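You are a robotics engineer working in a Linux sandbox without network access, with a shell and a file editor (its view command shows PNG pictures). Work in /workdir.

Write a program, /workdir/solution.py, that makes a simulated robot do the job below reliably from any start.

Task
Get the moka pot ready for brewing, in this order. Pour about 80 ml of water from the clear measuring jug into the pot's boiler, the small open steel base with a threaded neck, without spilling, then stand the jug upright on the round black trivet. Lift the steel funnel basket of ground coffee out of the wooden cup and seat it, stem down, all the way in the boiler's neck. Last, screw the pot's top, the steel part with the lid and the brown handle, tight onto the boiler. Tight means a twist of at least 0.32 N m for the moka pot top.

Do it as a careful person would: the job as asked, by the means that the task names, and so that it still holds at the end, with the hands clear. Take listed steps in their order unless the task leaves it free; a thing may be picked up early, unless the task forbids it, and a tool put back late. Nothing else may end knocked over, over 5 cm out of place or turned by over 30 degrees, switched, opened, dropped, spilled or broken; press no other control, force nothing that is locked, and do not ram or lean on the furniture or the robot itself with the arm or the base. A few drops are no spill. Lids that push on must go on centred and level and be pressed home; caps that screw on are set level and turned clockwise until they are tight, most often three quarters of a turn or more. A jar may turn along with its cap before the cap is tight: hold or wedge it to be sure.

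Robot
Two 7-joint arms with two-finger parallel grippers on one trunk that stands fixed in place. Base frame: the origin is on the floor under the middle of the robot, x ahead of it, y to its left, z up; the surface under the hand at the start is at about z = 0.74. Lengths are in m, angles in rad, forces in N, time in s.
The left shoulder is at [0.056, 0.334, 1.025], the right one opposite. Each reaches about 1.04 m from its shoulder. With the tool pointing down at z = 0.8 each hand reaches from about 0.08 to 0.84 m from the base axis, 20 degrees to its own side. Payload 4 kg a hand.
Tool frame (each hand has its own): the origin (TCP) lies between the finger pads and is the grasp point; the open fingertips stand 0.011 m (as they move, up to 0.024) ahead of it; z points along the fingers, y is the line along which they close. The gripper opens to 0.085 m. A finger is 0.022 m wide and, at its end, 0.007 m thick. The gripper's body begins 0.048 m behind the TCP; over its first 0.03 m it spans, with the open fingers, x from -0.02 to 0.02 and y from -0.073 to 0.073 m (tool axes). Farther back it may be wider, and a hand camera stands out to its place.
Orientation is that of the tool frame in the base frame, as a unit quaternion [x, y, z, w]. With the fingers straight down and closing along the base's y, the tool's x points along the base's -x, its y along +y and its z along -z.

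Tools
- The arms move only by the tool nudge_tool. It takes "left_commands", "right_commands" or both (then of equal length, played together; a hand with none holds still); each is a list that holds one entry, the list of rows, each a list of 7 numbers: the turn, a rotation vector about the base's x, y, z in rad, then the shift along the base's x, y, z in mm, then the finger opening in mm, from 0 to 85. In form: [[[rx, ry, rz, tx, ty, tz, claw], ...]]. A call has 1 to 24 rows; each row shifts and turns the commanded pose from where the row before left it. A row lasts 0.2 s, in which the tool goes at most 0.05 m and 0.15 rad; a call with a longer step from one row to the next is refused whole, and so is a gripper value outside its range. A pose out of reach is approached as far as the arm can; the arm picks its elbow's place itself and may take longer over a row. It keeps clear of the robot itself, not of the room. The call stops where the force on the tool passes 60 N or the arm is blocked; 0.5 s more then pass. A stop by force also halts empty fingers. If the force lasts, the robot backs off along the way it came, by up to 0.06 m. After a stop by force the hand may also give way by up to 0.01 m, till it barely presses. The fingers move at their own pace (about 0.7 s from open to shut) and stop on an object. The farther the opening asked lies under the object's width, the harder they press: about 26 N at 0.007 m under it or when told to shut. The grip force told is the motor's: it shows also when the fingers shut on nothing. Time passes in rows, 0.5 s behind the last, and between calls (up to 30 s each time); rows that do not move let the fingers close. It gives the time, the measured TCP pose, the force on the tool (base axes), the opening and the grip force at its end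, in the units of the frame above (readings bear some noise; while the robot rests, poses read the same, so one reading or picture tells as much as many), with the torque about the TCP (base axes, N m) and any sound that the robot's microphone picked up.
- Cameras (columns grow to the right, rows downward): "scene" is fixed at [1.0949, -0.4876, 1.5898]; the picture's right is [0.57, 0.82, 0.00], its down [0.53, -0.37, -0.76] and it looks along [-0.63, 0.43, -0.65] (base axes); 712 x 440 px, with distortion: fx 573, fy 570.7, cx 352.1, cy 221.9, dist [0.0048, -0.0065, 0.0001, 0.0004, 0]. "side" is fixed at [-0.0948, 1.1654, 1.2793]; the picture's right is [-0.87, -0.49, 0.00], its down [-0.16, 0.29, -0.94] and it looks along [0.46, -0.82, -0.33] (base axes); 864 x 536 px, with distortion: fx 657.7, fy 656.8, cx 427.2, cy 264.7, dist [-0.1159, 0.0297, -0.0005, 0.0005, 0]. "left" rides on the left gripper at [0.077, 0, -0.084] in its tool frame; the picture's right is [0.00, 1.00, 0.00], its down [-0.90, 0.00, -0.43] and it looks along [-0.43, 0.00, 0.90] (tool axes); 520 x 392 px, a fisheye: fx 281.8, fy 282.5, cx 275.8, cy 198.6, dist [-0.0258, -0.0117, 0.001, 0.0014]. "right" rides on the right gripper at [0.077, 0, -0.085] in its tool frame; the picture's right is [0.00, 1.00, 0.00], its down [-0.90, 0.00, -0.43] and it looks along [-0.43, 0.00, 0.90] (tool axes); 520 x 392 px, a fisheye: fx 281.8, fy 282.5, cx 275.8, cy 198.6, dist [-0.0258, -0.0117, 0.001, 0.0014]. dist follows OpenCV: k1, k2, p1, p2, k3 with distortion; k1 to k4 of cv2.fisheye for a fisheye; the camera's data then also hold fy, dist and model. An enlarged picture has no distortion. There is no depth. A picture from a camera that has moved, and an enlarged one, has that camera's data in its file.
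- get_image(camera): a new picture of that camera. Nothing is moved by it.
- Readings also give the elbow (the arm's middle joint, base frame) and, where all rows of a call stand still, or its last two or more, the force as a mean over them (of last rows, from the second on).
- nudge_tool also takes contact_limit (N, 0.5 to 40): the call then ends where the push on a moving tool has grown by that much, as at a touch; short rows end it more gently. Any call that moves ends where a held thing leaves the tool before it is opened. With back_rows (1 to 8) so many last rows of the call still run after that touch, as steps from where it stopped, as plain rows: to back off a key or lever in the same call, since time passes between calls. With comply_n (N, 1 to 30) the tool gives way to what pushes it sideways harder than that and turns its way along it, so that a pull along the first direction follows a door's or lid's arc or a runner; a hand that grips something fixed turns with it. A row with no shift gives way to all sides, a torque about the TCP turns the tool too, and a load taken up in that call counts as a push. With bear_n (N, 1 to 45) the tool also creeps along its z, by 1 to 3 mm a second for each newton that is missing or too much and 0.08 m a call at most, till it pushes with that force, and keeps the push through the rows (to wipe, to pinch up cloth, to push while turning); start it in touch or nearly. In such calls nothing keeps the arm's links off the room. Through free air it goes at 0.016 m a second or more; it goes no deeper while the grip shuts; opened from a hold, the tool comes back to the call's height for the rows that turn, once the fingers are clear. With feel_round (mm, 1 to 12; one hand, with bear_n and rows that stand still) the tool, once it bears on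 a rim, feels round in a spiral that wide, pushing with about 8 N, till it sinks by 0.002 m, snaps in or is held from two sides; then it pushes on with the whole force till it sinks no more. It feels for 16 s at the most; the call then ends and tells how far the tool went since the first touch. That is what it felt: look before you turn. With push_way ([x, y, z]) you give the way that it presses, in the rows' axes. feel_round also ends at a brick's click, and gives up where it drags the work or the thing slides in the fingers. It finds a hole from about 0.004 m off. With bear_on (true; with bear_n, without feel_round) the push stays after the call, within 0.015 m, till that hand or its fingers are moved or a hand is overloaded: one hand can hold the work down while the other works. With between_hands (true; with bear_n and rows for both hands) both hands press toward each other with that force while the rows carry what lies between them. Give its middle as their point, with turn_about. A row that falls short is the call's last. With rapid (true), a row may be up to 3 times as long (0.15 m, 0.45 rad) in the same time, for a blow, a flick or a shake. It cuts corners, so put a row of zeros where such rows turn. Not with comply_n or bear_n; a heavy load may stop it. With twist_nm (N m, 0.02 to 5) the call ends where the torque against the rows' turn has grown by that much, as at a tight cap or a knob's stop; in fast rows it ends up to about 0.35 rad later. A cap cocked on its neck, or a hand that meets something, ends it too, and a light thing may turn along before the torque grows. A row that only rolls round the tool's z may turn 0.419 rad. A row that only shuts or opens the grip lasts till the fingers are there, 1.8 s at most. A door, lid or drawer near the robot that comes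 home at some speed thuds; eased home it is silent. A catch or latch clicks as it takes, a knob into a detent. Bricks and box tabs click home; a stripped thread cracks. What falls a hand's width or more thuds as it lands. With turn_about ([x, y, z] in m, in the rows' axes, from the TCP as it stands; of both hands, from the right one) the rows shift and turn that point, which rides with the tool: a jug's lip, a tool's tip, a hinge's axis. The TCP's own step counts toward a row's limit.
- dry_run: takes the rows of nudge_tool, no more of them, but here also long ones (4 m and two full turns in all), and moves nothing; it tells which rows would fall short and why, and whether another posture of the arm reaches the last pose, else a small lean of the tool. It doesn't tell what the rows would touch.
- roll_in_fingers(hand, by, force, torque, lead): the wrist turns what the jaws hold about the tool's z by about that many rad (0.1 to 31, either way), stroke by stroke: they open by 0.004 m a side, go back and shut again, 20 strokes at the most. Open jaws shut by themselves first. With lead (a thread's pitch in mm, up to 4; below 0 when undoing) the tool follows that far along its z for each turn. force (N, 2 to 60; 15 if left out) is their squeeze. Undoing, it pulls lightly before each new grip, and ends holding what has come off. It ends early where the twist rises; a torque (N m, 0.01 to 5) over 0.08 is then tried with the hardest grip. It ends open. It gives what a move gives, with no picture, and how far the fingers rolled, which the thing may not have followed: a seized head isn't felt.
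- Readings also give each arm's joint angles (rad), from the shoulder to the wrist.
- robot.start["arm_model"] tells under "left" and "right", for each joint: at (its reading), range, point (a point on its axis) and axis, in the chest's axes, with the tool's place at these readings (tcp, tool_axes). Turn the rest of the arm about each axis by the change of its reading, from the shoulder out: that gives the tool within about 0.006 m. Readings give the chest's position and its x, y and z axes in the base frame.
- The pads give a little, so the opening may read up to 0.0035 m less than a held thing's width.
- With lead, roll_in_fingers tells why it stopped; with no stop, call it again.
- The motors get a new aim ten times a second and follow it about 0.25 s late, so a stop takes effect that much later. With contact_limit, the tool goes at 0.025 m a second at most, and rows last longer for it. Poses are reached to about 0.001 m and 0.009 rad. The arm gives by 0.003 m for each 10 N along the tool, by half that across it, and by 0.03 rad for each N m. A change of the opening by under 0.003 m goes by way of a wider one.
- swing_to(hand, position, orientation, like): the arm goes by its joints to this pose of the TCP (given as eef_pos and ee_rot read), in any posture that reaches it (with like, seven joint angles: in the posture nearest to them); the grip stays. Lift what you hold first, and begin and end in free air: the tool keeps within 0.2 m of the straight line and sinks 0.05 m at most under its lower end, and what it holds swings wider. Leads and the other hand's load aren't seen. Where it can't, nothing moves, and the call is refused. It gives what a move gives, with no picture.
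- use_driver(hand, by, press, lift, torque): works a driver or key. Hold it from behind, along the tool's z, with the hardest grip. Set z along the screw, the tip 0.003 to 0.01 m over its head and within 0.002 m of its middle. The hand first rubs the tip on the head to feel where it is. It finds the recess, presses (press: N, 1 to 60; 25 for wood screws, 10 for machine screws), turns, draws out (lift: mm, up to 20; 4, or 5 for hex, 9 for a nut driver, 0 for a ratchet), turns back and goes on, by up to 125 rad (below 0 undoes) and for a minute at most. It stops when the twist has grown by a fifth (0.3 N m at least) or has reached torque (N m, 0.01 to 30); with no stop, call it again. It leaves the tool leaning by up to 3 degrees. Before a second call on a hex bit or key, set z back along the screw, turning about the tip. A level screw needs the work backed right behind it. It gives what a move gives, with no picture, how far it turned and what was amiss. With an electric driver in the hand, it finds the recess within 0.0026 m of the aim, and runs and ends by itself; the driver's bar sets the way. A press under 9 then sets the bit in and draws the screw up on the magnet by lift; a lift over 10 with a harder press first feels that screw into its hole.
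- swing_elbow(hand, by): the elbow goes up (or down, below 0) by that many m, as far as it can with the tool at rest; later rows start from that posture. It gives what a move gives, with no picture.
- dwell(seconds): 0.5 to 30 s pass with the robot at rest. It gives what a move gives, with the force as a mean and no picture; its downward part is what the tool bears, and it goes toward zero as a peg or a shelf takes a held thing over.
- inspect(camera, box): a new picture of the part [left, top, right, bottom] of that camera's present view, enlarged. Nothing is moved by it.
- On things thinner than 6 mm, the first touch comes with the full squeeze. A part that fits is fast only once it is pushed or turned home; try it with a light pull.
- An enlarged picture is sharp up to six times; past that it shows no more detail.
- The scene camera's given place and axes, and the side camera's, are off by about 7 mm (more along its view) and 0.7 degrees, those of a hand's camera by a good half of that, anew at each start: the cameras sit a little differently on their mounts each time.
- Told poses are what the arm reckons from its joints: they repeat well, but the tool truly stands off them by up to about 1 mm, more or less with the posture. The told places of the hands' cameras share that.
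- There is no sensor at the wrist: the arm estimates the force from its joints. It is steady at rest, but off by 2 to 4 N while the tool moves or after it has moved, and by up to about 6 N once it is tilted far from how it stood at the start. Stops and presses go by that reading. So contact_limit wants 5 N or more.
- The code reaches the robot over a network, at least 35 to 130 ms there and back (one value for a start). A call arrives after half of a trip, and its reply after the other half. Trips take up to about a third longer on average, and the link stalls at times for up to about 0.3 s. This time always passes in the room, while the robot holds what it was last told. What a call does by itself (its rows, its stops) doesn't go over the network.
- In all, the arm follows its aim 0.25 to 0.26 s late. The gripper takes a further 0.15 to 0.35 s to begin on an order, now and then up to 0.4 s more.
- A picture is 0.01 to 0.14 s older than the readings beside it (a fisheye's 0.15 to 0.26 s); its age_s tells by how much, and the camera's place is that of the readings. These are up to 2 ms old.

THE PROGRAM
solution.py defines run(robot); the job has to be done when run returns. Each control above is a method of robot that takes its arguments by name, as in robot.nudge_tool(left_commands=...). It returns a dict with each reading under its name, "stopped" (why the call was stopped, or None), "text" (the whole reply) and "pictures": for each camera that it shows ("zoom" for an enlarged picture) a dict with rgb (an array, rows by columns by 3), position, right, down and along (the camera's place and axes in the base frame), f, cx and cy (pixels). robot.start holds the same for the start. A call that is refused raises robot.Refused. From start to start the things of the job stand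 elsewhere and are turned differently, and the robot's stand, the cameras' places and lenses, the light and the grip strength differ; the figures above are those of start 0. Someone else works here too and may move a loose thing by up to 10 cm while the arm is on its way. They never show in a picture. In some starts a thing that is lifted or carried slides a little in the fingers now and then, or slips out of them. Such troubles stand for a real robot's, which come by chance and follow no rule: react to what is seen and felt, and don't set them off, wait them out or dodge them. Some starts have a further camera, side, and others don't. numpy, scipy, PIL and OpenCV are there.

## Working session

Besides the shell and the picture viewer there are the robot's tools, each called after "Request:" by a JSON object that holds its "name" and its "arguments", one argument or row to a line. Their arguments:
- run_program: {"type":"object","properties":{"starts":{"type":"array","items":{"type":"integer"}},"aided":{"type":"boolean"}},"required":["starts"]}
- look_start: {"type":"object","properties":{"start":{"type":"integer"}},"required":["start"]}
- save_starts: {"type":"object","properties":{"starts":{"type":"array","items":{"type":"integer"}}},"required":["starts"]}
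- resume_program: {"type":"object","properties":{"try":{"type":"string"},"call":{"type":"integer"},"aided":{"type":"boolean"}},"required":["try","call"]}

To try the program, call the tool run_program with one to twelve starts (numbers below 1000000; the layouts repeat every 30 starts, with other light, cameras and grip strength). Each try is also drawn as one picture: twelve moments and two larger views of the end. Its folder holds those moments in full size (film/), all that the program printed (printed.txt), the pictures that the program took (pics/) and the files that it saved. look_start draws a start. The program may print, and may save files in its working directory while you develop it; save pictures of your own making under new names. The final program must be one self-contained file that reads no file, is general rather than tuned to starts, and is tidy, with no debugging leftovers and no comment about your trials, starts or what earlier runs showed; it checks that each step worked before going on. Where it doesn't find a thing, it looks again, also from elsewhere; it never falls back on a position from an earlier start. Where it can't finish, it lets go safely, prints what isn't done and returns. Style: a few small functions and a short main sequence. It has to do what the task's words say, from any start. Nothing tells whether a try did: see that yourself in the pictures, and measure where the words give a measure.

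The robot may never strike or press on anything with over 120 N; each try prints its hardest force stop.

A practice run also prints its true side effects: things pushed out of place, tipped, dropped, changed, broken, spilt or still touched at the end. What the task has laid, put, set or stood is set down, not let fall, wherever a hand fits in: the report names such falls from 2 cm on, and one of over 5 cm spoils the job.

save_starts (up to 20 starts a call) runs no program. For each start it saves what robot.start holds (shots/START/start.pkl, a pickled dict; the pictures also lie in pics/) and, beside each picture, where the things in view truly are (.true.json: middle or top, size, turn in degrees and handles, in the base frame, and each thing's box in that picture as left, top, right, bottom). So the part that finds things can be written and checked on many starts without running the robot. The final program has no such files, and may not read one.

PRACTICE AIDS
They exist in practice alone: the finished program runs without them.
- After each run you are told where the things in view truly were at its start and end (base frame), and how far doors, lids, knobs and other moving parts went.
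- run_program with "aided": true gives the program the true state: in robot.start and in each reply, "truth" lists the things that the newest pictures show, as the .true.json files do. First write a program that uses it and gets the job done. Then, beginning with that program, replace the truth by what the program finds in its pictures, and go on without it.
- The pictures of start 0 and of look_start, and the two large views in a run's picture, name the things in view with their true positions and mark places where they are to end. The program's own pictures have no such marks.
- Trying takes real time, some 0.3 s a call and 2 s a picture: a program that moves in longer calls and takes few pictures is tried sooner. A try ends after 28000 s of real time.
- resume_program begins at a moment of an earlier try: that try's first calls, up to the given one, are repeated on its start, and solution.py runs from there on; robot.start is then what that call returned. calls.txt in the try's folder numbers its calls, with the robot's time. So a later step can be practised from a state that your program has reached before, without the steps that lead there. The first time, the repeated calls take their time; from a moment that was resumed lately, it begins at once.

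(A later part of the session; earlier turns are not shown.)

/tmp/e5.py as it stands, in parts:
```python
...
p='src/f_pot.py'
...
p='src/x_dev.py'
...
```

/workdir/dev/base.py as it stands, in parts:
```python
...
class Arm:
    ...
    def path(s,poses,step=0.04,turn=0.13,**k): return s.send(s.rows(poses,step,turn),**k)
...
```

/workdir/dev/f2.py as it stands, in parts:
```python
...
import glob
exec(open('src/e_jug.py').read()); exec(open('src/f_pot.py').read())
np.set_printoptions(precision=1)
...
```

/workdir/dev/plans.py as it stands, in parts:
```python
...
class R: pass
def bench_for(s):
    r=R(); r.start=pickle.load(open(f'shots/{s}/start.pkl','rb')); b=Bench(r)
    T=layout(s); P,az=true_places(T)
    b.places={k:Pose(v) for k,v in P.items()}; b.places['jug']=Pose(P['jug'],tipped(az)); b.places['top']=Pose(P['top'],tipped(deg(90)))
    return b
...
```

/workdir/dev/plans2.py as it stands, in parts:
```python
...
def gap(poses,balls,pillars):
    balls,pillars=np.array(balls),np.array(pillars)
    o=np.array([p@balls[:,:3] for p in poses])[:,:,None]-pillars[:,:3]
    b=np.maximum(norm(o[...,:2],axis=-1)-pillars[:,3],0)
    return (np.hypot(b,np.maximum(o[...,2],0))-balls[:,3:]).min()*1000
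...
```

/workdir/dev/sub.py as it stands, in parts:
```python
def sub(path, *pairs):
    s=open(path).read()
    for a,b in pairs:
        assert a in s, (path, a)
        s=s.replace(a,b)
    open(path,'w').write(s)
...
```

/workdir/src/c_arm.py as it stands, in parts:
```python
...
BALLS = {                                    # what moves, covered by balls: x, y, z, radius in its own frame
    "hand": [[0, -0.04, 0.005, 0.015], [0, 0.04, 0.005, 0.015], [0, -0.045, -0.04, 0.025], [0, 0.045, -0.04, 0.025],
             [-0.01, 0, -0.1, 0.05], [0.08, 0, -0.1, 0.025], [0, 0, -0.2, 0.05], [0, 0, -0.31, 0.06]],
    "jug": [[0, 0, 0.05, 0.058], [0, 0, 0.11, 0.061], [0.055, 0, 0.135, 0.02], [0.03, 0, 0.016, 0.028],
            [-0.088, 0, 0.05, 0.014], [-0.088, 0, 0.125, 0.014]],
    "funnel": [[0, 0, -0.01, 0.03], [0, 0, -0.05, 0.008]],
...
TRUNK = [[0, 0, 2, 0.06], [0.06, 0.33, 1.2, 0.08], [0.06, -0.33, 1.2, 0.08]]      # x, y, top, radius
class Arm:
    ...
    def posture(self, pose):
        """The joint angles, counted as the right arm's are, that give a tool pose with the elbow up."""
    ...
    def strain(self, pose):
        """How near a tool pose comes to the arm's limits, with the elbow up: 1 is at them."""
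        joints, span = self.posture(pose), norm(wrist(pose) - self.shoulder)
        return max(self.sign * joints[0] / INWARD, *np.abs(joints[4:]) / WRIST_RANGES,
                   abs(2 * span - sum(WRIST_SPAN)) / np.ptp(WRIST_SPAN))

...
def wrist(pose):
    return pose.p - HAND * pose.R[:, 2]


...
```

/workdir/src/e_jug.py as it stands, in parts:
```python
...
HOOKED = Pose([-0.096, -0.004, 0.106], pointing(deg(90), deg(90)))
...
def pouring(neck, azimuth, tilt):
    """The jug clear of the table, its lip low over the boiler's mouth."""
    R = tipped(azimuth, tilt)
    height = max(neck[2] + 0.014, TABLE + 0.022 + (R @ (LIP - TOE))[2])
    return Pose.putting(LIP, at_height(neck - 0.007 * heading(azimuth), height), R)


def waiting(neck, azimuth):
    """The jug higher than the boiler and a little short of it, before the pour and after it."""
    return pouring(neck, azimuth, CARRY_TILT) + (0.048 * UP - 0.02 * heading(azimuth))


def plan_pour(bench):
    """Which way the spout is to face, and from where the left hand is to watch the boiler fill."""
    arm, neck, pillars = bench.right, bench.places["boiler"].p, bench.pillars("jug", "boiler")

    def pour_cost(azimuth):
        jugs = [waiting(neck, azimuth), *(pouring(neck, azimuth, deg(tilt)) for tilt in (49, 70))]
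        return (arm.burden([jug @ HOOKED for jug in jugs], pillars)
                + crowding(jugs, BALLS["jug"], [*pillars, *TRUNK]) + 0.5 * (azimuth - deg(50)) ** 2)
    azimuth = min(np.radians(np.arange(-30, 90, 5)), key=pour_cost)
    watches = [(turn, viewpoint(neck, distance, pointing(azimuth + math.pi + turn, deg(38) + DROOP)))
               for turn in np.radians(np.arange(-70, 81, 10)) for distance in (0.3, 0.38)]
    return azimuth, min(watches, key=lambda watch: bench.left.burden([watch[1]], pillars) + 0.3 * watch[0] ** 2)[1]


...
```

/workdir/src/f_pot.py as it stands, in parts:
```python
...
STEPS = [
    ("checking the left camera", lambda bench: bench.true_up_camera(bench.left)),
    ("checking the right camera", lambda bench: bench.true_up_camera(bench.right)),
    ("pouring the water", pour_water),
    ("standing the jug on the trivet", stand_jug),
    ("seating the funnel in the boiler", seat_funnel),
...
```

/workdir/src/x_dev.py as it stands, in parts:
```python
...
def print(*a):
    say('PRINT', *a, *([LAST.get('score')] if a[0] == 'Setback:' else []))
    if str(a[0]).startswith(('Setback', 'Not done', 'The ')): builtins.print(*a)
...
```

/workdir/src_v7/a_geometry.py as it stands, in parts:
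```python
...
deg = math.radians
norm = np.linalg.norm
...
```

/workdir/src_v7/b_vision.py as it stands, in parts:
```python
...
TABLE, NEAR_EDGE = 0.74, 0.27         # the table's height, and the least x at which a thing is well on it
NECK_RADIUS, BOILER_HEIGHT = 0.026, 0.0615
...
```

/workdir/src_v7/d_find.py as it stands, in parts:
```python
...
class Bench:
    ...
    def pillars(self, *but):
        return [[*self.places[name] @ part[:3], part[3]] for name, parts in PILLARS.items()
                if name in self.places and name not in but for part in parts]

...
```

```bash
cd /workdir && cat > dev/k3.py <<'EOF'
from plans2 import *
D=math.degrees
for s in (1,10,18,2):
    b=bench_for(s); R=b.right; R.wrist_flipped=True; b.places['boiler'].p[2]=TABLE+BOILER_HEIGHT; neck=b.places['boiler'].p
    print(s,neck)
    for az in np.radians([-60,-40,-20,0,10,20,30,40,50,60,70,80,100,120,140,160,180,-160]):
        js=[waiting(neck,az),*(pouring(neck,az,deg(t)) for t in (49,66))]; H=[j@HOOKED for j in js]
        print(f'  {D(az):4.0f} s',np.round([R.strain(h) for h in H],2),'span %.2f'%norm(wrist(H[2])-R.shoulder),R.posture(H[2]).round(2),'tcp',H[2].p.round(2),'gap hand %3.0f/%3.0f jug %3.0f/%3.0f'%(gap(H,BALLS['hand'],b.pillars('jug')),gap(H,BALLS['hand'],TRUNK),gap(js,BALLS['jug'],b.pillars('jug','boiler','trivet')),gap(js,BALLS['jug'],TRUNK)))
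EOF
python dev/k3.py
```

```text
1 [ 0.352 -0.206  0.801]
   -60 s [1.39 1.53 1.68] span 0.10 [ 2.01  2.34  0.    3.14 -1.63 -1.63  2.79] tcp [ 0.29 -0.11  0.95] gap hand 102/-60 jug 162/173
   -40 s [1.77 1.75 1.76] span 0.08 [-1.35  2.61  0.    3.14  0.98 -1.26  1.55] tcp [ 0.26 -0.14  0.95] gap hand 102/-60 jug 177/127
   -20 s [1.62 1.47 1.39] span 0.17 [-0.99  1.28  0.    2.78  2.   -1.07 -0.34] tcp [ 0.25 -0.17  0.95] gap hand 102/-50 jug 185/100
     0 s [1.18 1.04 0.95] span 0.27 [-0.79  1.    0.    2.44  2.34 -1.36 -0.94] tcp [ 0.24 -0.21  0.95] gap hand 102/-36 jug 186/ 53
    10 s [0.95 0.83 0.8 ] span 0.32 [-0.69  0.96  0.    2.28  2.44 -1.49 -1.09] tcp [ 0.24 -0.23  0.95] gap hand 102/-25 jug 186/ 26
    20 s [0.9  0.85 0.83] span 0.37 [-0.6   0.96  0.    2.13  2.52 -1.62 -1.19] tcp [ 0.25 -0.25  0.95] gap hand 102/-21 jug 185/ 12
    30 s [0.92 0.88 0.85] span 0.41 [-0.51  0.97  0.    1.97  2.6  -1.74 -1.25] tcp [ 0.26 -0.27  0.95] gap hand 102/ -4 jug 184/ 15
    40 s [0.94 0.9  0.91] span 0.46 [-0.42  1.    0.    1.83  2.67 -1.85 -1.29] tcp [ 0.27 -0.28  0.95] gap hand 102/ 21 jug 179/ 36
    50 s [0.96 0.95 0.96] span 0.50 [-0.33  1.04  0.    1.68  2.74 -1.97 -1.31] tcp [ 0.28 -0.29  0.95] gap hand 102/ 57 jug 172/ 66
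    60 s [1.01 1.   1.02] span 0.53 [-0.24  1.07  0.    1.54  2.82 -2.07 -1.31] tcp [ 0.3  -0.3   0.95] gap hand 102/ 96 jug 164/ 88
    70 s [1.07 1.05 1.06] span 0.56 [-0.15  1.12  0.    1.41  2.9  -2.17 -1.29] tcp [ 0.32 -0.31  0.95] gap hand 102/137 jug 155/109
    80 s [1.12 1.1  1.11] span 0.59 [-0.06  1.16  0.    1.29  2.99 -2.26 -1.25] tcp [ 0.34 -0.32  0.95] gap hand  94/170 jug 145/131
   100 s [1.19 1.17 1.18] span 0.63 [ 0.12  1.23  0.    1.08 -3.06 -2.4  -1.09] tcp [ 0.38 -0.31  0.95] gap hand  46/214 jug 122/168
   120 s [1.23 1.2  1.2 ] span 0.66 [ 0.29  1.28  0.    0.95 -2.78 -2.45 -0.87] tcp [ 0.41 -0.3   0.95] gap hand  30/246 jug  97/192
   140 s [1.21 1.18 1.17] span 0.66 [ 0.47  1.29  0.    0.93 -2.53 -2.39 -0.68] tcp [ 0.44 -0.27  0.95] gap hand  23/274 jug  54/213
   160 s [1.14 1.12 1.11] span 0.64 [ 0.65  1.25  0.    1.03 -2.36 -2.26 -0.59] tcp [ 0.46 -0.24  0.95] gap hand  25/296 jug  14/229
   180 s [1.06 1.03 1.02] span 0.61 [ 0.83  1.18  0.    1.22 -2.25 -2.09 -0.6 ] tcp [ 0.46 -0.2   0.95] gap hand  56/296 jug  -6/239
  -160 s [0.97 0.95 0.94] span 0.55 [ 1.    1.1   0.    1.47 -2.14 -1.91 -0.67] tcp [ 0.46 -0.16  0.95] gap hand  74/213 jug   9/240
10 [ 0.272 -0.081  0.801]
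   -60 s [1.27 1.27 1.27] span 0.23 [ 2.1   1.06  0.    2.56 -1.57 -1.57 -1.63] tcp [0.21 0.01 0.95] gap hand 102/-50 jug 236/ 90
   -40 s [1.42 1.4  1.55] span 0.13 [ 2.27  1.63  0.    2.93 -1.54 -1.74 -2.57] tcp [ 0.18 -0.01  0.95] gap hand 102/-49 jug 242/ 49
   -20 s [1.71 1.74 1.81] span 0.07 [-0.77  3.06  0.    3.14  1.15 -1.54  1.92] tcp [ 0.17 -0.05  0.95] gap hand 102/-60 jug 242/ -1
     0 s [1.75 1.59 1.51] span 0.14 [-0.53  1.51  0.    2.89  1.75 -1.07  0.06] tcp [ 0.16 -0.08  0.95] gap hand 102/-60 jug 240/ 26
    10 s [1.55 1.38 1.29] span 0.19 [-0.44  1.18  0.    2.7   2.05 -1.17 -0.51] tcp [ 0.16 -0.1   0.95] gap hand 102/-50 jug 237/ 57
    20 s [1.32 1.16 1.07] span 0.24 [-0.35  1.04  0.    2.53  2.23 -1.3  -0.82] tcp [ 0.17 -0.12  0.95] gap hand 102/-32 jug 230/ 76
    30 s [1.08 0.94 0.85] span 0.30 [-0.26  0.97  0.    2.37  2.35 -1.43 -1.01] tcp [ 0.18 -0.14  0.95] gap hand 102/-22 jug 222/ 51
    40 s [0.87 0.83 0.8 ] span 0.35 [-0.18  0.96  0.    2.2   2.44 -1.56 -1.14] tcp [ 0.19 -0.16  0.95] gap hand 102/-19 jug 213/ 29
    50 s [0.9  0.86 0.83] span 0.39 [-0.09  0.96  0.    2.05  2.53 -1.68 -1.23] tcp [ 0.2  -0.17  0.95] gap hand 102/ -4 jug 203/ 20
    60 s [0.92 0.88 0.88] span 0.44 [-0.    0.99  0.    1.89  2.6  -1.8  -1.28] tcp [ 0.22 -0.18  0.95] gap hand  71/ 11 jug 192/ 30
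    70 s [0.94 0.92 0.94] span 0.48 [ 0.09  1.02  0.    1.74  2.68 -1.91 -1.32] tcp [ 0.24 -0.19  0.95] gap hand  42/ 40 jug 181/ 54
    80 s [0.99 0.98 0.99] span 0.52 [ 0.17  1.06  0.    1.6   2.75 -2.03 -1.33] tcp [ 0.26 -0.19  0.95] gap hand  29/ 77 jug 169/ 85
   100 s [1.1  1.08 1.09] span 0.58 [ 0.35  1.15  0.    1.32  2.92 -2.23 -1.29] tcp [ 0.3  -0.19  0.95] gap hand  28/157 jug 133/125
   120 s [1.19 1.17 1.18] span 0.63 [ 0.52  1.23  0.    1.09 -3.14 -2.4  -1.15] tcp [ 0.33 -0.18  0.95] gap hand  40/212 jug  89/167
   140 s [1.24 1.22 1.22] span 0.66 [ 0.7   1.29  0.    0.92 -2.85 -2.48 -0.92] tcp [ 0.36 -0.15  0.95] gap hand  52/245 jug  58/194
   160 s [1.23 1.21 1.2 ] span 0.67 [ 0.87  1.31  0.    0.86 -2.57 -2.46 -0.69] tcp [ 0.38 -0.12  0.95] gap hand  93/258 jug  45/216
   180 s [1.18 1.15 1.14] span 0.66 [ 1.05  1.29  0.    0.93 -2.38 -2.33 -0.57] tcp [ 0.38 -0.08  0.95] gap hand 102/197 jug  66/226
  -160 s [1.09 1.07 1.06] span 0.63 [ 1.22  1.22  0.    1.11 -2.26 -2.16 -0.56] tcp [ 0.38 -0.04  0.95] gap hand 102/ 83 jug  95/220
18 [ 0.305 -0.15   0.801]
   -60 s [1.29 1.29 1.42] span 0.16 [ 2.14  1.33  0.    2.8  -1.59 -1.53 -2.14] tcp [ 0.25 -0.06  0.95] gap hand 102/-23 jug 222/123
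   -40 s [1.54 1.64 1.76] span 0.08 [ 2.77  2.62  0.    3.14 -1.29 -1.41  2.49] tcp [ 0.22 -0.08  0.95] gap hand 102/-60 jug 235/ 69
   -20 s [1.76 1.68 1.65] span 0.11 [-1.1   2.13  0.    3.09  1.14 -0.93  1.07] tcp [ 0.2  -0.12  0.95] gap hand 102/-60 jug 237/ 57
     0 s [1.47 1.33 1.25] span 0.20 [-0.76  1.14  0.    2.66  2.21 -1.14 -0.64] tcp [ 0.19 -0.15  0.95] gap hand 102/-50 jug 237/ 74
    10 s [1.25 1.11 1.03] span 0.25 [-0.64  1.02  0.    2.5   2.35 -1.3  -0.88] tcp [ 0.2  -0.17  0.95] gap hand 102/-50 jug 236/ 53
    20 s [1.03 0.9  0.82] span 0.30 [-0.53  0.97  0.    2.35  2.45 -1.44 -1.04] tcp [ 0.2  -0.19  0.95] gap hand 102/-37 jug 234/ 22
    30 s [0.9  0.86 0.83] span 0.35 [-0.43  0.96  0.    2.19  2.53 -1.56 -1.15] tcp [ 0.21 -0.21  0.95] gap hand 102/-25 jug 229/  2
    40 s [0.92 0.88 0.85] span 0.39 [-0.34  0.96  0.    2.04  2.6  -1.68 -1.22] tcp [ 0.22 -0.22  0.95] gap hand 102/-15 jug 222/ -1
    50 s [0.94 0.9  0.88] span 0.44 [-0.24  0.99  0.    1.9   2.67 -1.8  -1.27] tcp [ 0.24 -0.24  0.95] gap hand 102/ -0 jug 213/ 16
    60 s [0.96 0.93 0.94] span 0.48 [-0.15  1.02  0.    1.76  2.74 -1.91 -1.29] tcp [ 0.25 -0.25  0.95] gap hand 102/ 35 jug 203/ 45
    70 s [0.99 0.97 0.99] span 0.51 [-0.05  1.05  0.    1.62  2.81 -2.02 -1.3 ] tcp [ 0.27 -0.26  0.95] gap hand  88/ 74 jug 193/ 69
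    80 s [1.04 1.02 1.04] span 0.54 [ 0.04  1.09  0.    1.49  2.89 -2.11 -1.28] tcp [ 0.29 -0.26  0.95] gap hand  54/114 jug 181/ 89
   100 s [1.13 1.11 1.12] span 0.60 [ 0.22  1.16  0.    1.27  3.08 -2.28 -1.19] tcp [ 0.33 -0.26  0.95] gap hand  24/177 jug 157/133
   120 s [1.19 1.17 1.17] span 0.63 [ 0.4   1.23  0.    1.09 -2.96 -2.39 -1.02] tcp [ 0.36 -0.24  0.95] gap hand  30/212 jug 116/163
   140 s [1.2  1.18 1.18] span 0.65 [ 0.58  1.26  0.    1.01 -2.71 -2.4  -0.82] tcp [ 0.39 -0.22  0.95] gap hand  38/243 jug  74/186
   160 s [1.17 1.14 1.14] span 0.64 [ 0.76  1.25  0.    1.03 -2.49 -2.32 -0.68] tcp [ 0.41 -0.18  0.95] gap hand  58/270 jug  47/206
   180 s [1.1  1.08 1.07] span 0.62 [ 0.94  1.2   0.    1.15 -2.35 -2.18 -0.62] tcp [ 0.42 -0.15  0.95] gap hand 102/253 jug  48/220
  -160 s [1.02 0.99 0.99] span 0.58 [ 1.13  1.13  0.    1.35 -2.23 -2.01 -0.65] tcp [ 0.41 -0.11  0.95] gap hand 102/143 jug  76/226
2 [0.536 0.125 0.801]
   -60 s [0.81 0.77 0.73] span 0.43 [ 1.21  0.98  0.    1.91 -0.7  -1.38 -1.  ] tcp [0.48 0.22 0.95] gap hand 102/ 79 jug 218/276
   -40 s [0.74 0.77 0.76] span 0.36 [ 0.98  0.96  0.    2.17 -0.11 -1.56 -1.15] tcp [0.45 0.19 0.95] gap hand 102/ 64 jug 216/227
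   -20 s [0.82 0.82 0.78] span 0.34 [ 0.65  0.96  0.    2.21  0.58 -1.59 -1.14] tcp [0.43 0.16 0.95] gap hand 102/145 jug 208/212
     0 s [0.78 0.76 0.74] span 0.40 [ 0.37  0.97  0.    2.02  1.2  -1.51 -1.3 ] tcp [0.42 0.12 0.95] gap hand 102/173 jug 191/240
    10 s [0.76 0.76 0.75] span 0.45 [ 0.3   1.    0.    1.85  1.45 -1.54 -1.44] tcp [0.43 0.1  0.95] gap hand  84/215 jug 181/264
    20 s [0.78 0.79 0.79] span 0.50 [ 0.26  1.04  0.    1.65  1.66 -1.61 -1.6 ] tcp [0.43 0.08 0.95] gap hand  50/243 jug 170/266
    30 s [0.83 0.84 0.85] span 0.56 [ 0.24  1.11  0.    1.42  1.81 -1.73 -1.74] tcp [0.44 0.07 0.95] gap hand  31/259 jug 159/278
    40 s [0.91 0.91 0.93] span 0.62 [ 0.24  1.2   0.    1.15  1.91 -1.89 -1.88] tcp [0.45 0.05 0.95] gap hand  21/283 jug 147/299
    50 s [1.   1.   1.02] span 0.68 [ 0.26  1.33  0.    0.82  1.94 -2.07 -2.05] tcp [0.47 0.04 0.95] gap hand  22/314 jug 133/327
    60 s [1.1  1.11 1.13] span 0.73 [ 0.29  1.56  0.    0.24  1.79 -2.3  -2.4 ] tcp [0.48 0.03 0.95] gap hand  30/345 jug 111/352
    70 s [1.24 1.22 1.24] span 0.78 [ 0.32  1.66  0.    0.    1.69 -2.46 -2.58] tcp [0.5  0.02 0.95] gap hand  38/366 jug  90/373
    80 s [1.32 1.37 1.44] span 0.83 [ 0.37  1.66  0.    0.    1.71 -2.59 -2.56] tcp [0.52 0.01 0.95] gap hand  45/395 jug  69/395
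   100 s [1.69 1.74 1.78] span 0.91 [ 0.46  1.65  0.    0.    1.83 -2.84 -2.45] tcp [0.56 0.02 0.95] gap hand  52/468 jug  38/418
   120 s [2.02 2.02 2.02] span 0.96 [ 0.57  1.65  0.    0.    2.56 -3.05 -1.73] tcp [0.6  0.03 0.95] gap hand  16/502 jug  32/434
   140 s [2.23 2.19 2.16] span 0.99 [ 0.69  1.64  0.    0.   -1.93 -2.94  0.05] tcp [0.62 0.06 0.95] gap hand  14/486 jug  56/441
   160 s [2.33 2.24 2.18] span 1.00 [ 0.8   1.64  0.    0.   -1.73 -2.72  0.24] tcp [0.64 0.09 0.95] gap hand  41/455 jug  88/441
   180 s [2.31 2.18 2.08] span 0.98 [ 0.92  1.64  0.    0.   -1.67 -2.49  0.3 ] tcp [0.65 0.13 0.95] gap hand  50/419 jug  66/440
  -160 s [2.16 1.99 1.87] span 0.93 [ 1.03  1.65  0.    0.   -1.63 -2.25  0.32] tcp [0.64 0.17 0.95] gap hand  95/350 jug  49/429
```

```bash
cd /workdir && python - <<'EOF'
import sys; sys.path.insert(0,'dev')
from sub import *
sub('src/e_jug.py',('bench.places["boiler"].p, bench.pillars("jug", "boiler")','bench.places["boiler"].p, bench.pillars("jug", "boiler", "trivet")'))
EOF
python dev/k2.py | sed -n '2,3p;11p;19p'; dev/with.sh <<'EOF'
del STEPS[4:]
EOF
```

```text
 1   80>-30 c0.2 lk0.80 g 65|pour  45 s0.95 g 38/ 50 w 10 0.76 0.00  0.00 L 0.15  47/161 s 0.95|stand  25 c0.1 g 70 b505 lk0.62 0.03  0.00 L 0.73  37/ 99 s 0.95
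 2    8>  8 c0.3 lk0.77 g151|pour  20 s0.79 g 50/  7 w 60 0.81 0.00  0.00 L 0.22  41/120 s 0.83|stand  35 c0.3 g 46 b 92 lk0.75 0.00  0.00 L 0.04  52/ 71 s 0.83
10 -133>-30 c0.3 lk0.84 g 38|pour  65 s0.93 g 24/ 41 w-10 0.82 0.00 -0.12 L 0.18  58/127 s 0.93|stand   5 c0.1 g 88 b457 lk0.57 0.03  0.00 L 0.73  30/ 70 s 0.93
18 -103>-40 c0.2 lk0.82 g 39|pour  60 s0.96 g 35/ 45 w  0 0.79 0.00  0.00 L 0.14  58/167 s 0.96|stand  30 c0.2 g 35 b293 lk0.67 0.03  0.00 L 0.55  30/ 83 s 0.96
```

Request:
{"name": "run_program", "arguments": {
  "starts": [301,310,318,302,324,309],
  "aided": true
}}

```text
start 301: the program ran to its end; ended at 292 s after 172 calls; force stops 0; side effects: water jug is still touched; picture: runs/056_start301/film.png
truly, at the start (base frame, m): measuring jug middle [0.395, -0.369, 0.812], turned -100.0 degrees; moka boiler middle [0.35, -0.203, 0.771], turned 118.0 degrees; trivet top [0.346, 0.363, 0.754], turned -147.0 degrees; coffee funnel basket middle [0.792, 0.054, 0.8], turned -33.0 degrees; moka boiler neck top [0.352, -0.206, 0.746], turned -116.0 degrees; steel measuring spoon middle [0.587, -0.383, 0.743], turned 75.0 degrees; moka pot lid middle [0.58, -0.2, 0.836], turned to -0.0 degrees (shut 0.0, open 112.0); teaspoon middle [0.645, -0.49, 0.747], turned -80.0 degrees; frother switch middle [0.575, -0.61, 0.769], slid to 0.0 (shut 0.0, open 0.008); battery milk frother middle [0.575, -0.599, 0.753], turned -90.0 degrees; espresso cup middle [0.73, -0.47, 0.768], turned -120.0 degrees; moka pot top middle [0.58, -0.181, 0.787], turned -90.0 degrees; tall tumbler middle [0.76, -0.36, 0.798], turned -90.0 degrees; steel milk jug middle [0.76, -0.6, 0.795], turned -130.0 degrees; frother whisk middle [0.575, -0.73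, 0.753], turned to -0.0 degrees (shut 0.0, open 360.0); trivet middle [0.346, 0.363, 0.747], turned -147.0 degrees
truly, at the end (base frame, m): measuring jug middle [0.381, -0.344, 0.903], turned 164.0 degrees; moka boiler middle [0.35, -0.203, 0.771], turned 118.0 degrees; trivet top [0.346, 0.363, 0.754], turned -147.0 degrees; coffee funnel basket middle [0.792, 0.054, 0.8], turned -33.0 degrees; moka boiler neck top [0.352, -0.206, 0.746], turned -116.0 degrees; moka pot lid middle [0.58, -0.2, 0.836], turned to -0.0 degrees (shut 0.0, open 112.0); moka pot top middle [0.58, -0.181, 0.787], turned -90.0 degrees; steel measuring spoon middle [0.587, -0.383, 0.743], turned 75.0 degrees; battery milk frother middle [0.575, -0.599, 0.753], turned -90.0 degrees; frother switch middle [0.575, -0.61, 0.769], slid to 0.0 (shut 0.0, open 0.008); teaspoon middle [0.645, -0.49, 0.747], turned -80.0 degrees
truly, parts that move: moka pot lid turns from 0 (shut) to 112 (open) degrees: -0 at the start, -0 to -0 on the way, -0 at the end; frother switch slides from 0 (shut) to 8 (open) mm: 0 at the start, 0 to 0 on the way, 0 at the end; frother whisk turns from 0 (shut) to 360 (open) degrees: -0 at the start, -0 to -0 on the way, -0 at the end
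Setback: cannot make out the jug in the hand
Setback: cannot make out the jug in the hand
Setback: cannot make out the jug in the hand
Setback: cannot make out the jug in the hand
Setback: cannot make out the jug in the hand
Setback: cannot make out the jug in the hand
Setback: cannot make out the jug in the hand
Setback: cannot make out the jug in the hand
Setback: cannot make out the jug in the hand
Setback: cannot make out the jug in the hand
Setback: cannot make out the jug in the hand
Not done: pouring the water, standing the jug on the trivet

start 310: the program ran to its end; ended at 315 s after 179 calls; force stops 0; side effects: water jug is still touched; picture: runs/056_start310/film.png
truly, at the start (base frame, m): measuring jug middle [0.355, -0.396, 0.812], turned 47.0 degrees; moka boiler middle [0.269, -0.08, 0.771], turned 167.0 degrees; trivet top [0.486, 0.391, 0.754], turned 107.0 degrees; coffee funnel basket middle [0.742, 0.054, 0.8], turned -33.0 degrees; moka boiler neck top [0.272, -0.081, 0.746], turned -66.0 degrees; moka pot lid middle [0.53, -0.2, 0.836], turned to -0.0 degrees (shut 0.0, open 112.0); moka pot top middle [0.53, -0.181, 0.787], turned -90.0 degrees; steel measuring spoon middle [0.537, -0.382, 0.743], turned 75.0 degrees; jar lid middle [0.731, 0.158, 0.863], turned 8.0 degrees; tall tumbler middle [0.71, -0.36, 0.798], turned -90.0 degrees; coffee bean jar middle [0.731, 0.158, 0.805], turned 8.0 degrees; trivet middle [0.486, 0.391, 0.747], turned 107.0 degrees; espresso cup middle [0.68, -0.47, 0.768], turned -120.0 degrees; teaspoon middle [0.595, -0.49, 0.747], turned -80.0 degrees
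truly, at the end (base frame, m): measuring jug middle [0.422, -0.298, 0.904], turned 171.0 degrees; moka boiler middle [0.269, -0.08, 0.771], turned 167.0 degrees; trivet top [0.486, 0.391, 0.754], turned 107.0 degrees; coffee funnel basket middle [0.742, 0.054, 0.8], turned -33.0 degrees; moka boiler neck top [0.272, -0.081, 0.746], turned -66.0 degrees; moka pot lid middle [0.53, -0.2, 0.836], turned to -0.0 degrees (shut 0.0, open 112.0); moka pot top middle [0.53, -0.181, 0.787], turned -90.0 degrees; steel measuring spoon middle [0.537, -0.382, 0.743], turned 75.0 degrees; teaspoon middle [0.595, -0.49, 0.747], turned -80.0 degrees; tall tumbler middle [0.71, -0.36, 0.798], turned -90.0 degrees; battery milk frother middle [0.525, -0.599, 0.753], turned -90.0 degrees; frother switch middle [0.525, -0.61, 0.769], slid to 0.0 (shut 0.0, open 0.008); espresso cup middle [0.68, -0.47, 0.768], turned -120.0 degrees
truly, parts that move: moka pot lid turns from 0 (shut) to 112 (open) degrees: -0 at the start, -0 to -0 on the way, -0 at the end; frother switch slides from 0 (shut) to 8 (open) mm: 0 at the start, 0 to 0 on the way, 0 at the end; frother whisk turns from 0 (shut) to 360 (open) degrees: -0 at the start, -0 to -0 on the way, -0 at the end
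Setback: cannot make out the jug in the hand
Setback: cannot make out the jug in the hand
Setback: cannot make out the jug in the hand
Setback: cannot make out the jug in the hand
Setback: cannot make out the jug in the hand
Setback: cannot make out the jug in the hand
Setback: cannot make out the jug in the hand
Setback: cannot make out the jug in the hand
Setback: cannot make out the jug in the hand
Setback: cannot make out the jug in the hand
Setback: cannot make out the jug in the hand
Not done: pouring the water, standing the jug on the trivet

start 318: the program ran to its end; ended at 300 s after 182 calls; force stops 0; side effects: water jug is still touched; picture: runs/056_start318/film.png
truly, at the start (base frame, m): measuring jug middle [0.326, -0.367, 0.812], turned 77.0 degrees; moka boiler middle [0.308, -0.15, 0.771], turned 5.0 degrees; trivet top [0.342, 0.202, 0.754], turned -112.0 degrees; coffee funnel basket middle [0.792, 0.054, 0.8], turned -33.0 degrees; moka boiler neck top [0.305, -0.15, 0.746], turned 132.0 degrees; moka pot lid middle [0.58, -0.2, 0.836], turned to -0.0 degrees (shut 0.0, open 112.0); trivet middle [0.342, 0.202, 0.747], turned -112.0 degrees; steel measuring spoon middle [0.587, -0.383, 0.743], turned 75.0 degrees; moka pot top middle [0.58, -0.181, 0.787], turned -90.0 degrees; jar lid middle [0.781, 0.158, 0.863], turned 8.0 degrees; frother switch middle [0.575, -0.61, 0.769], slid to 0.0 (shut 0.0, open 0.008); battery milk frother middle [0.575, -0.599, 0.753], turned -90.0 degrees; teaspoon middle [0.645, -0.49, 0.747], turned -80.0 degrees
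truly, at the end (base frame, m): measuring jug middle [0.391, -0.326, 0.904], turned 164.0 degrees; moka boiler middle [0.308, -0.15, 0.771], turned 5.0 degrees; trivet top [0.342, 0.202, 0.754], turned -112.0 degrees; coffee funnel basket middle [0.792, 0.054, 0.8], turned -33.0 degrees; moka boiler neck top [0.305, -0.15, 0.746], turned 132.0 degrees; moka pot lid middle [0.58, -0.2, 0.836], turned to -0.0 degrees (shut 0.0, open 112.0); moka pot top middle [0.58, -0.181, 0.787], turned -90.0 degrees; steel measuring spoon middle [0.587, -0.383, 0.743], turned 75.0 degrees; battery milk frother middle [0.575, -0.599, 0.753], turned -90.0 degrees; frother switch middle [0.575, -0.61, 0.769], slid to 0.0 (shut 0.0, open 0.008); teaspoon middle [0.645, -0.49, 0.747], turned -80.0 degrees
truly, parts that move: moka pot lid turns from 0 (shut) to 112 (open) degrees: -0 at the start, -0 to -0 on the way, -0 at the end; frother switch slides from 0 (shut) to 8 (open) mm: 0 at the start, 0 to 0 on the way, 0 at the end
Setback: cannot make out the jug in the hand
Setback: cannot make out the jug in the hand
Setback: cannot make out the jug in the hand
Setback: cannot make out the jug in the hand
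Setback: cannot make out the jug in the hand
Setback: cannot make out the jug in the hand
Setback: cannot make out the jug in the hand
Setback: cannot make out the jug in the hand
Setback: cannot make out the jug in the hand
Setback: cannot make out the jug in the hand
Setback: cannot make out the jug in the hand
Not done: pouring the water, standing the jug on the trivet

start 302: the program ran to its end; ended at 302 s after 197 calls; force stops 0; side effects: none; picture: runs/056_start302/film.png
truly, at the start (base frame, m): measuring jug middle [0.444, -0.148, 0.812], turned -172.0 degrees; moka boiler middle [0.535, 0.122, 0.771], turned -100.0 degrees; trivet top [0.393, 0.114, 0.754], turned -93.0 degrees; coffee funnel basket middle [0.842, 0.104, 0.8], turned -33.0 degrees; moka boiler neck top [0.536, 0.125, 0.746], turned 26.0 degrees; trivet middle [0.393, 0.114, 0.747], turned -93.0 degrees; moka pot lid middle [0.63, -0.15, 0.836], turned to -0.0 degrees (shut 0.0, open 112.0); jar lid middle [0.831, 0.208, 0.863], turned 8.0 degrees; moka pot top middle [0.63, -0.131, 0.787], turned -90.0 degrees
truly, at the end (base frame, m): measuring jug middle [0.37, 0.102, 0.827], turned -144.0 degrees; moka boiler middle [0.535, 0.122, 0.771], turned -100.0 degrees; trivet top [0.393, 0.114, 0.754], turned -93.0 degrees; coffee funnel basket middle [0.842, 0.104, 0.8], turned -33.0 degrees; moka boiler neck top [0.536, 0.125, 0.746], turned 26.0 degrees
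truly, parts that move: moka pot lid turns from 0 (shut) to 112 (open) degrees: -0 at the start, -0 to -0 on the way, -0 at the end; frother switch slides from 0 (shut) to 8 (open) mm: 0 at the start, 0 to 0 on the way, 0 at the end
The boiler holds about 87 ml of water.
Setback: cannot make out the jug in the hand
The moka pot is ready.

start 324: the program ran to its end; ended at 253 s after 171 calls; force stops 0; side effects: none; picture: runs/056_start324/film.png
truly, at the start (base frame, m): measuring jug middle [0.36, -0.204, 0.812], turned 160.0 degrees; moka boiler middle [0.438, 0.153, 0.771], turned -120.0 degrees; trivet top [0.419, 0.334, 0.754], turned 131.0 degrees; coffee funnel basket middle [0.792, 0.104, 0.8], turned -33.0 degrees; moka boiler neck top [0.44, 0.156, 0.746], turned 7.0 degrees; moka pot lid middle [0.58, -0.15, 0.836], turned to -0.0 degrees (shut 0.0, open 112.0); moka pot top middle [0.58, -0.131, 0.787], turned -90.0 degrees; trivet middle [0.419, 0.334, 0.747], turned 131.0 degrees; jar lid middle [0.781, 0.208, 0.863], turned 8.0 degrees; coffee bean jar middle [0.781, 0.208, 0.805], turned 8.0 degrees; steel measuring spoon middle [0.587, -0.333, 0.743], turned 75.0 degrees
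truly, at the end (base frame, m): measuring jug middle [0.402, 0.332, 0.827], turned -177.0 degrees; moka boiler middle [0.438, 0.153, 0.771], turned -120.0 degrees; trivet top [0.419, 0.334, 0.754], turned 131.0 degrees; coffee funnel basket middle [0.792, 0.104, 0.8], turned -33.0 degrees; moka boiler neck top [0.44, 0.156, 0.746], turned 7.0 degrees
truly, parts that move: moka pot lid turns from 0 (shut) to 112 (open) degrees: -0 at the start, -0 to -0 on the way, -0 at the end; frother switch slides from 0 (shut) to 8 (open) mm: 0 at the start, 0 to 0 on the way, 0 at the end
The boiler holds about 85 ml of water.
The moka pot is ready.

start 309: the program ran to its end; ended at 270 s after 178 calls; force stops 0; side effects: none; picture: runs/056_start309/film.png
truly, at the start (base frame, m): measuring jug middle [0.354, -0.185, 0.812], turned 147.0 degrees; moka boiler middle [0.357, -0.005, 0.771], turned 69.0 degrees; trivet top [0.402, 0.214, 0.754], turned 62.0 degrees; coffee funnel basket middle [0.792, 0.054, 0.8], turned -33.0 degrees; moka boiler neck top [0.356, -0.008, 0.746], turned -164.0 degrees; moka pot lid middle [0.58, -0.2, 0.836], turned to -0.0 degrees (shut 0.0, open 112.0); moka pot top middle [0.58, -0.181, 0.787], turned -90.0 degrees; steel measuring spoon middle [0.587, -0.383, 0.743], turned 75.0 degrees; trivet middle [0.402, 0.214, 0.747], turned 62.0 degrees; tall tumbler middle [0.76, -0.36, 0.798], turned -90.0 degrees; jar lid middle [0.781, 0.158, 0.863], turned 8.0 degrees; espresso cup middle [0.73, -0.47, 0.768], turned -120.0 degrees
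truly, at the end (base frame, m): measuring jug middle [0.388, 0.215, 0.827], turned 170.0 degrees; moka boiler middle [0.357, -0.005, 0.771], turned 69.0 degrees; trivet top [0.402, 0.214, 0.754], turned 62.0 degrees; coffee funnel basket middle [0.792, 0.054, 0.8], turned -33.0 degrees; moka boiler neck top [0.356, -0.008, 0.746], turned -164.0 degrees
truly, parts that move: moka pot lid turns from 0 (shut) to 112 (open) degrees: -0 at the start, -0 to -0 on the way, -0 at the end; frother switch slides from 0 (shut) to 8 (open) mm: 0 at the start, 0 to 0 on the way, 0 at the end
The boiler holds about 77 ml of water.
The moka pot is ready.
```

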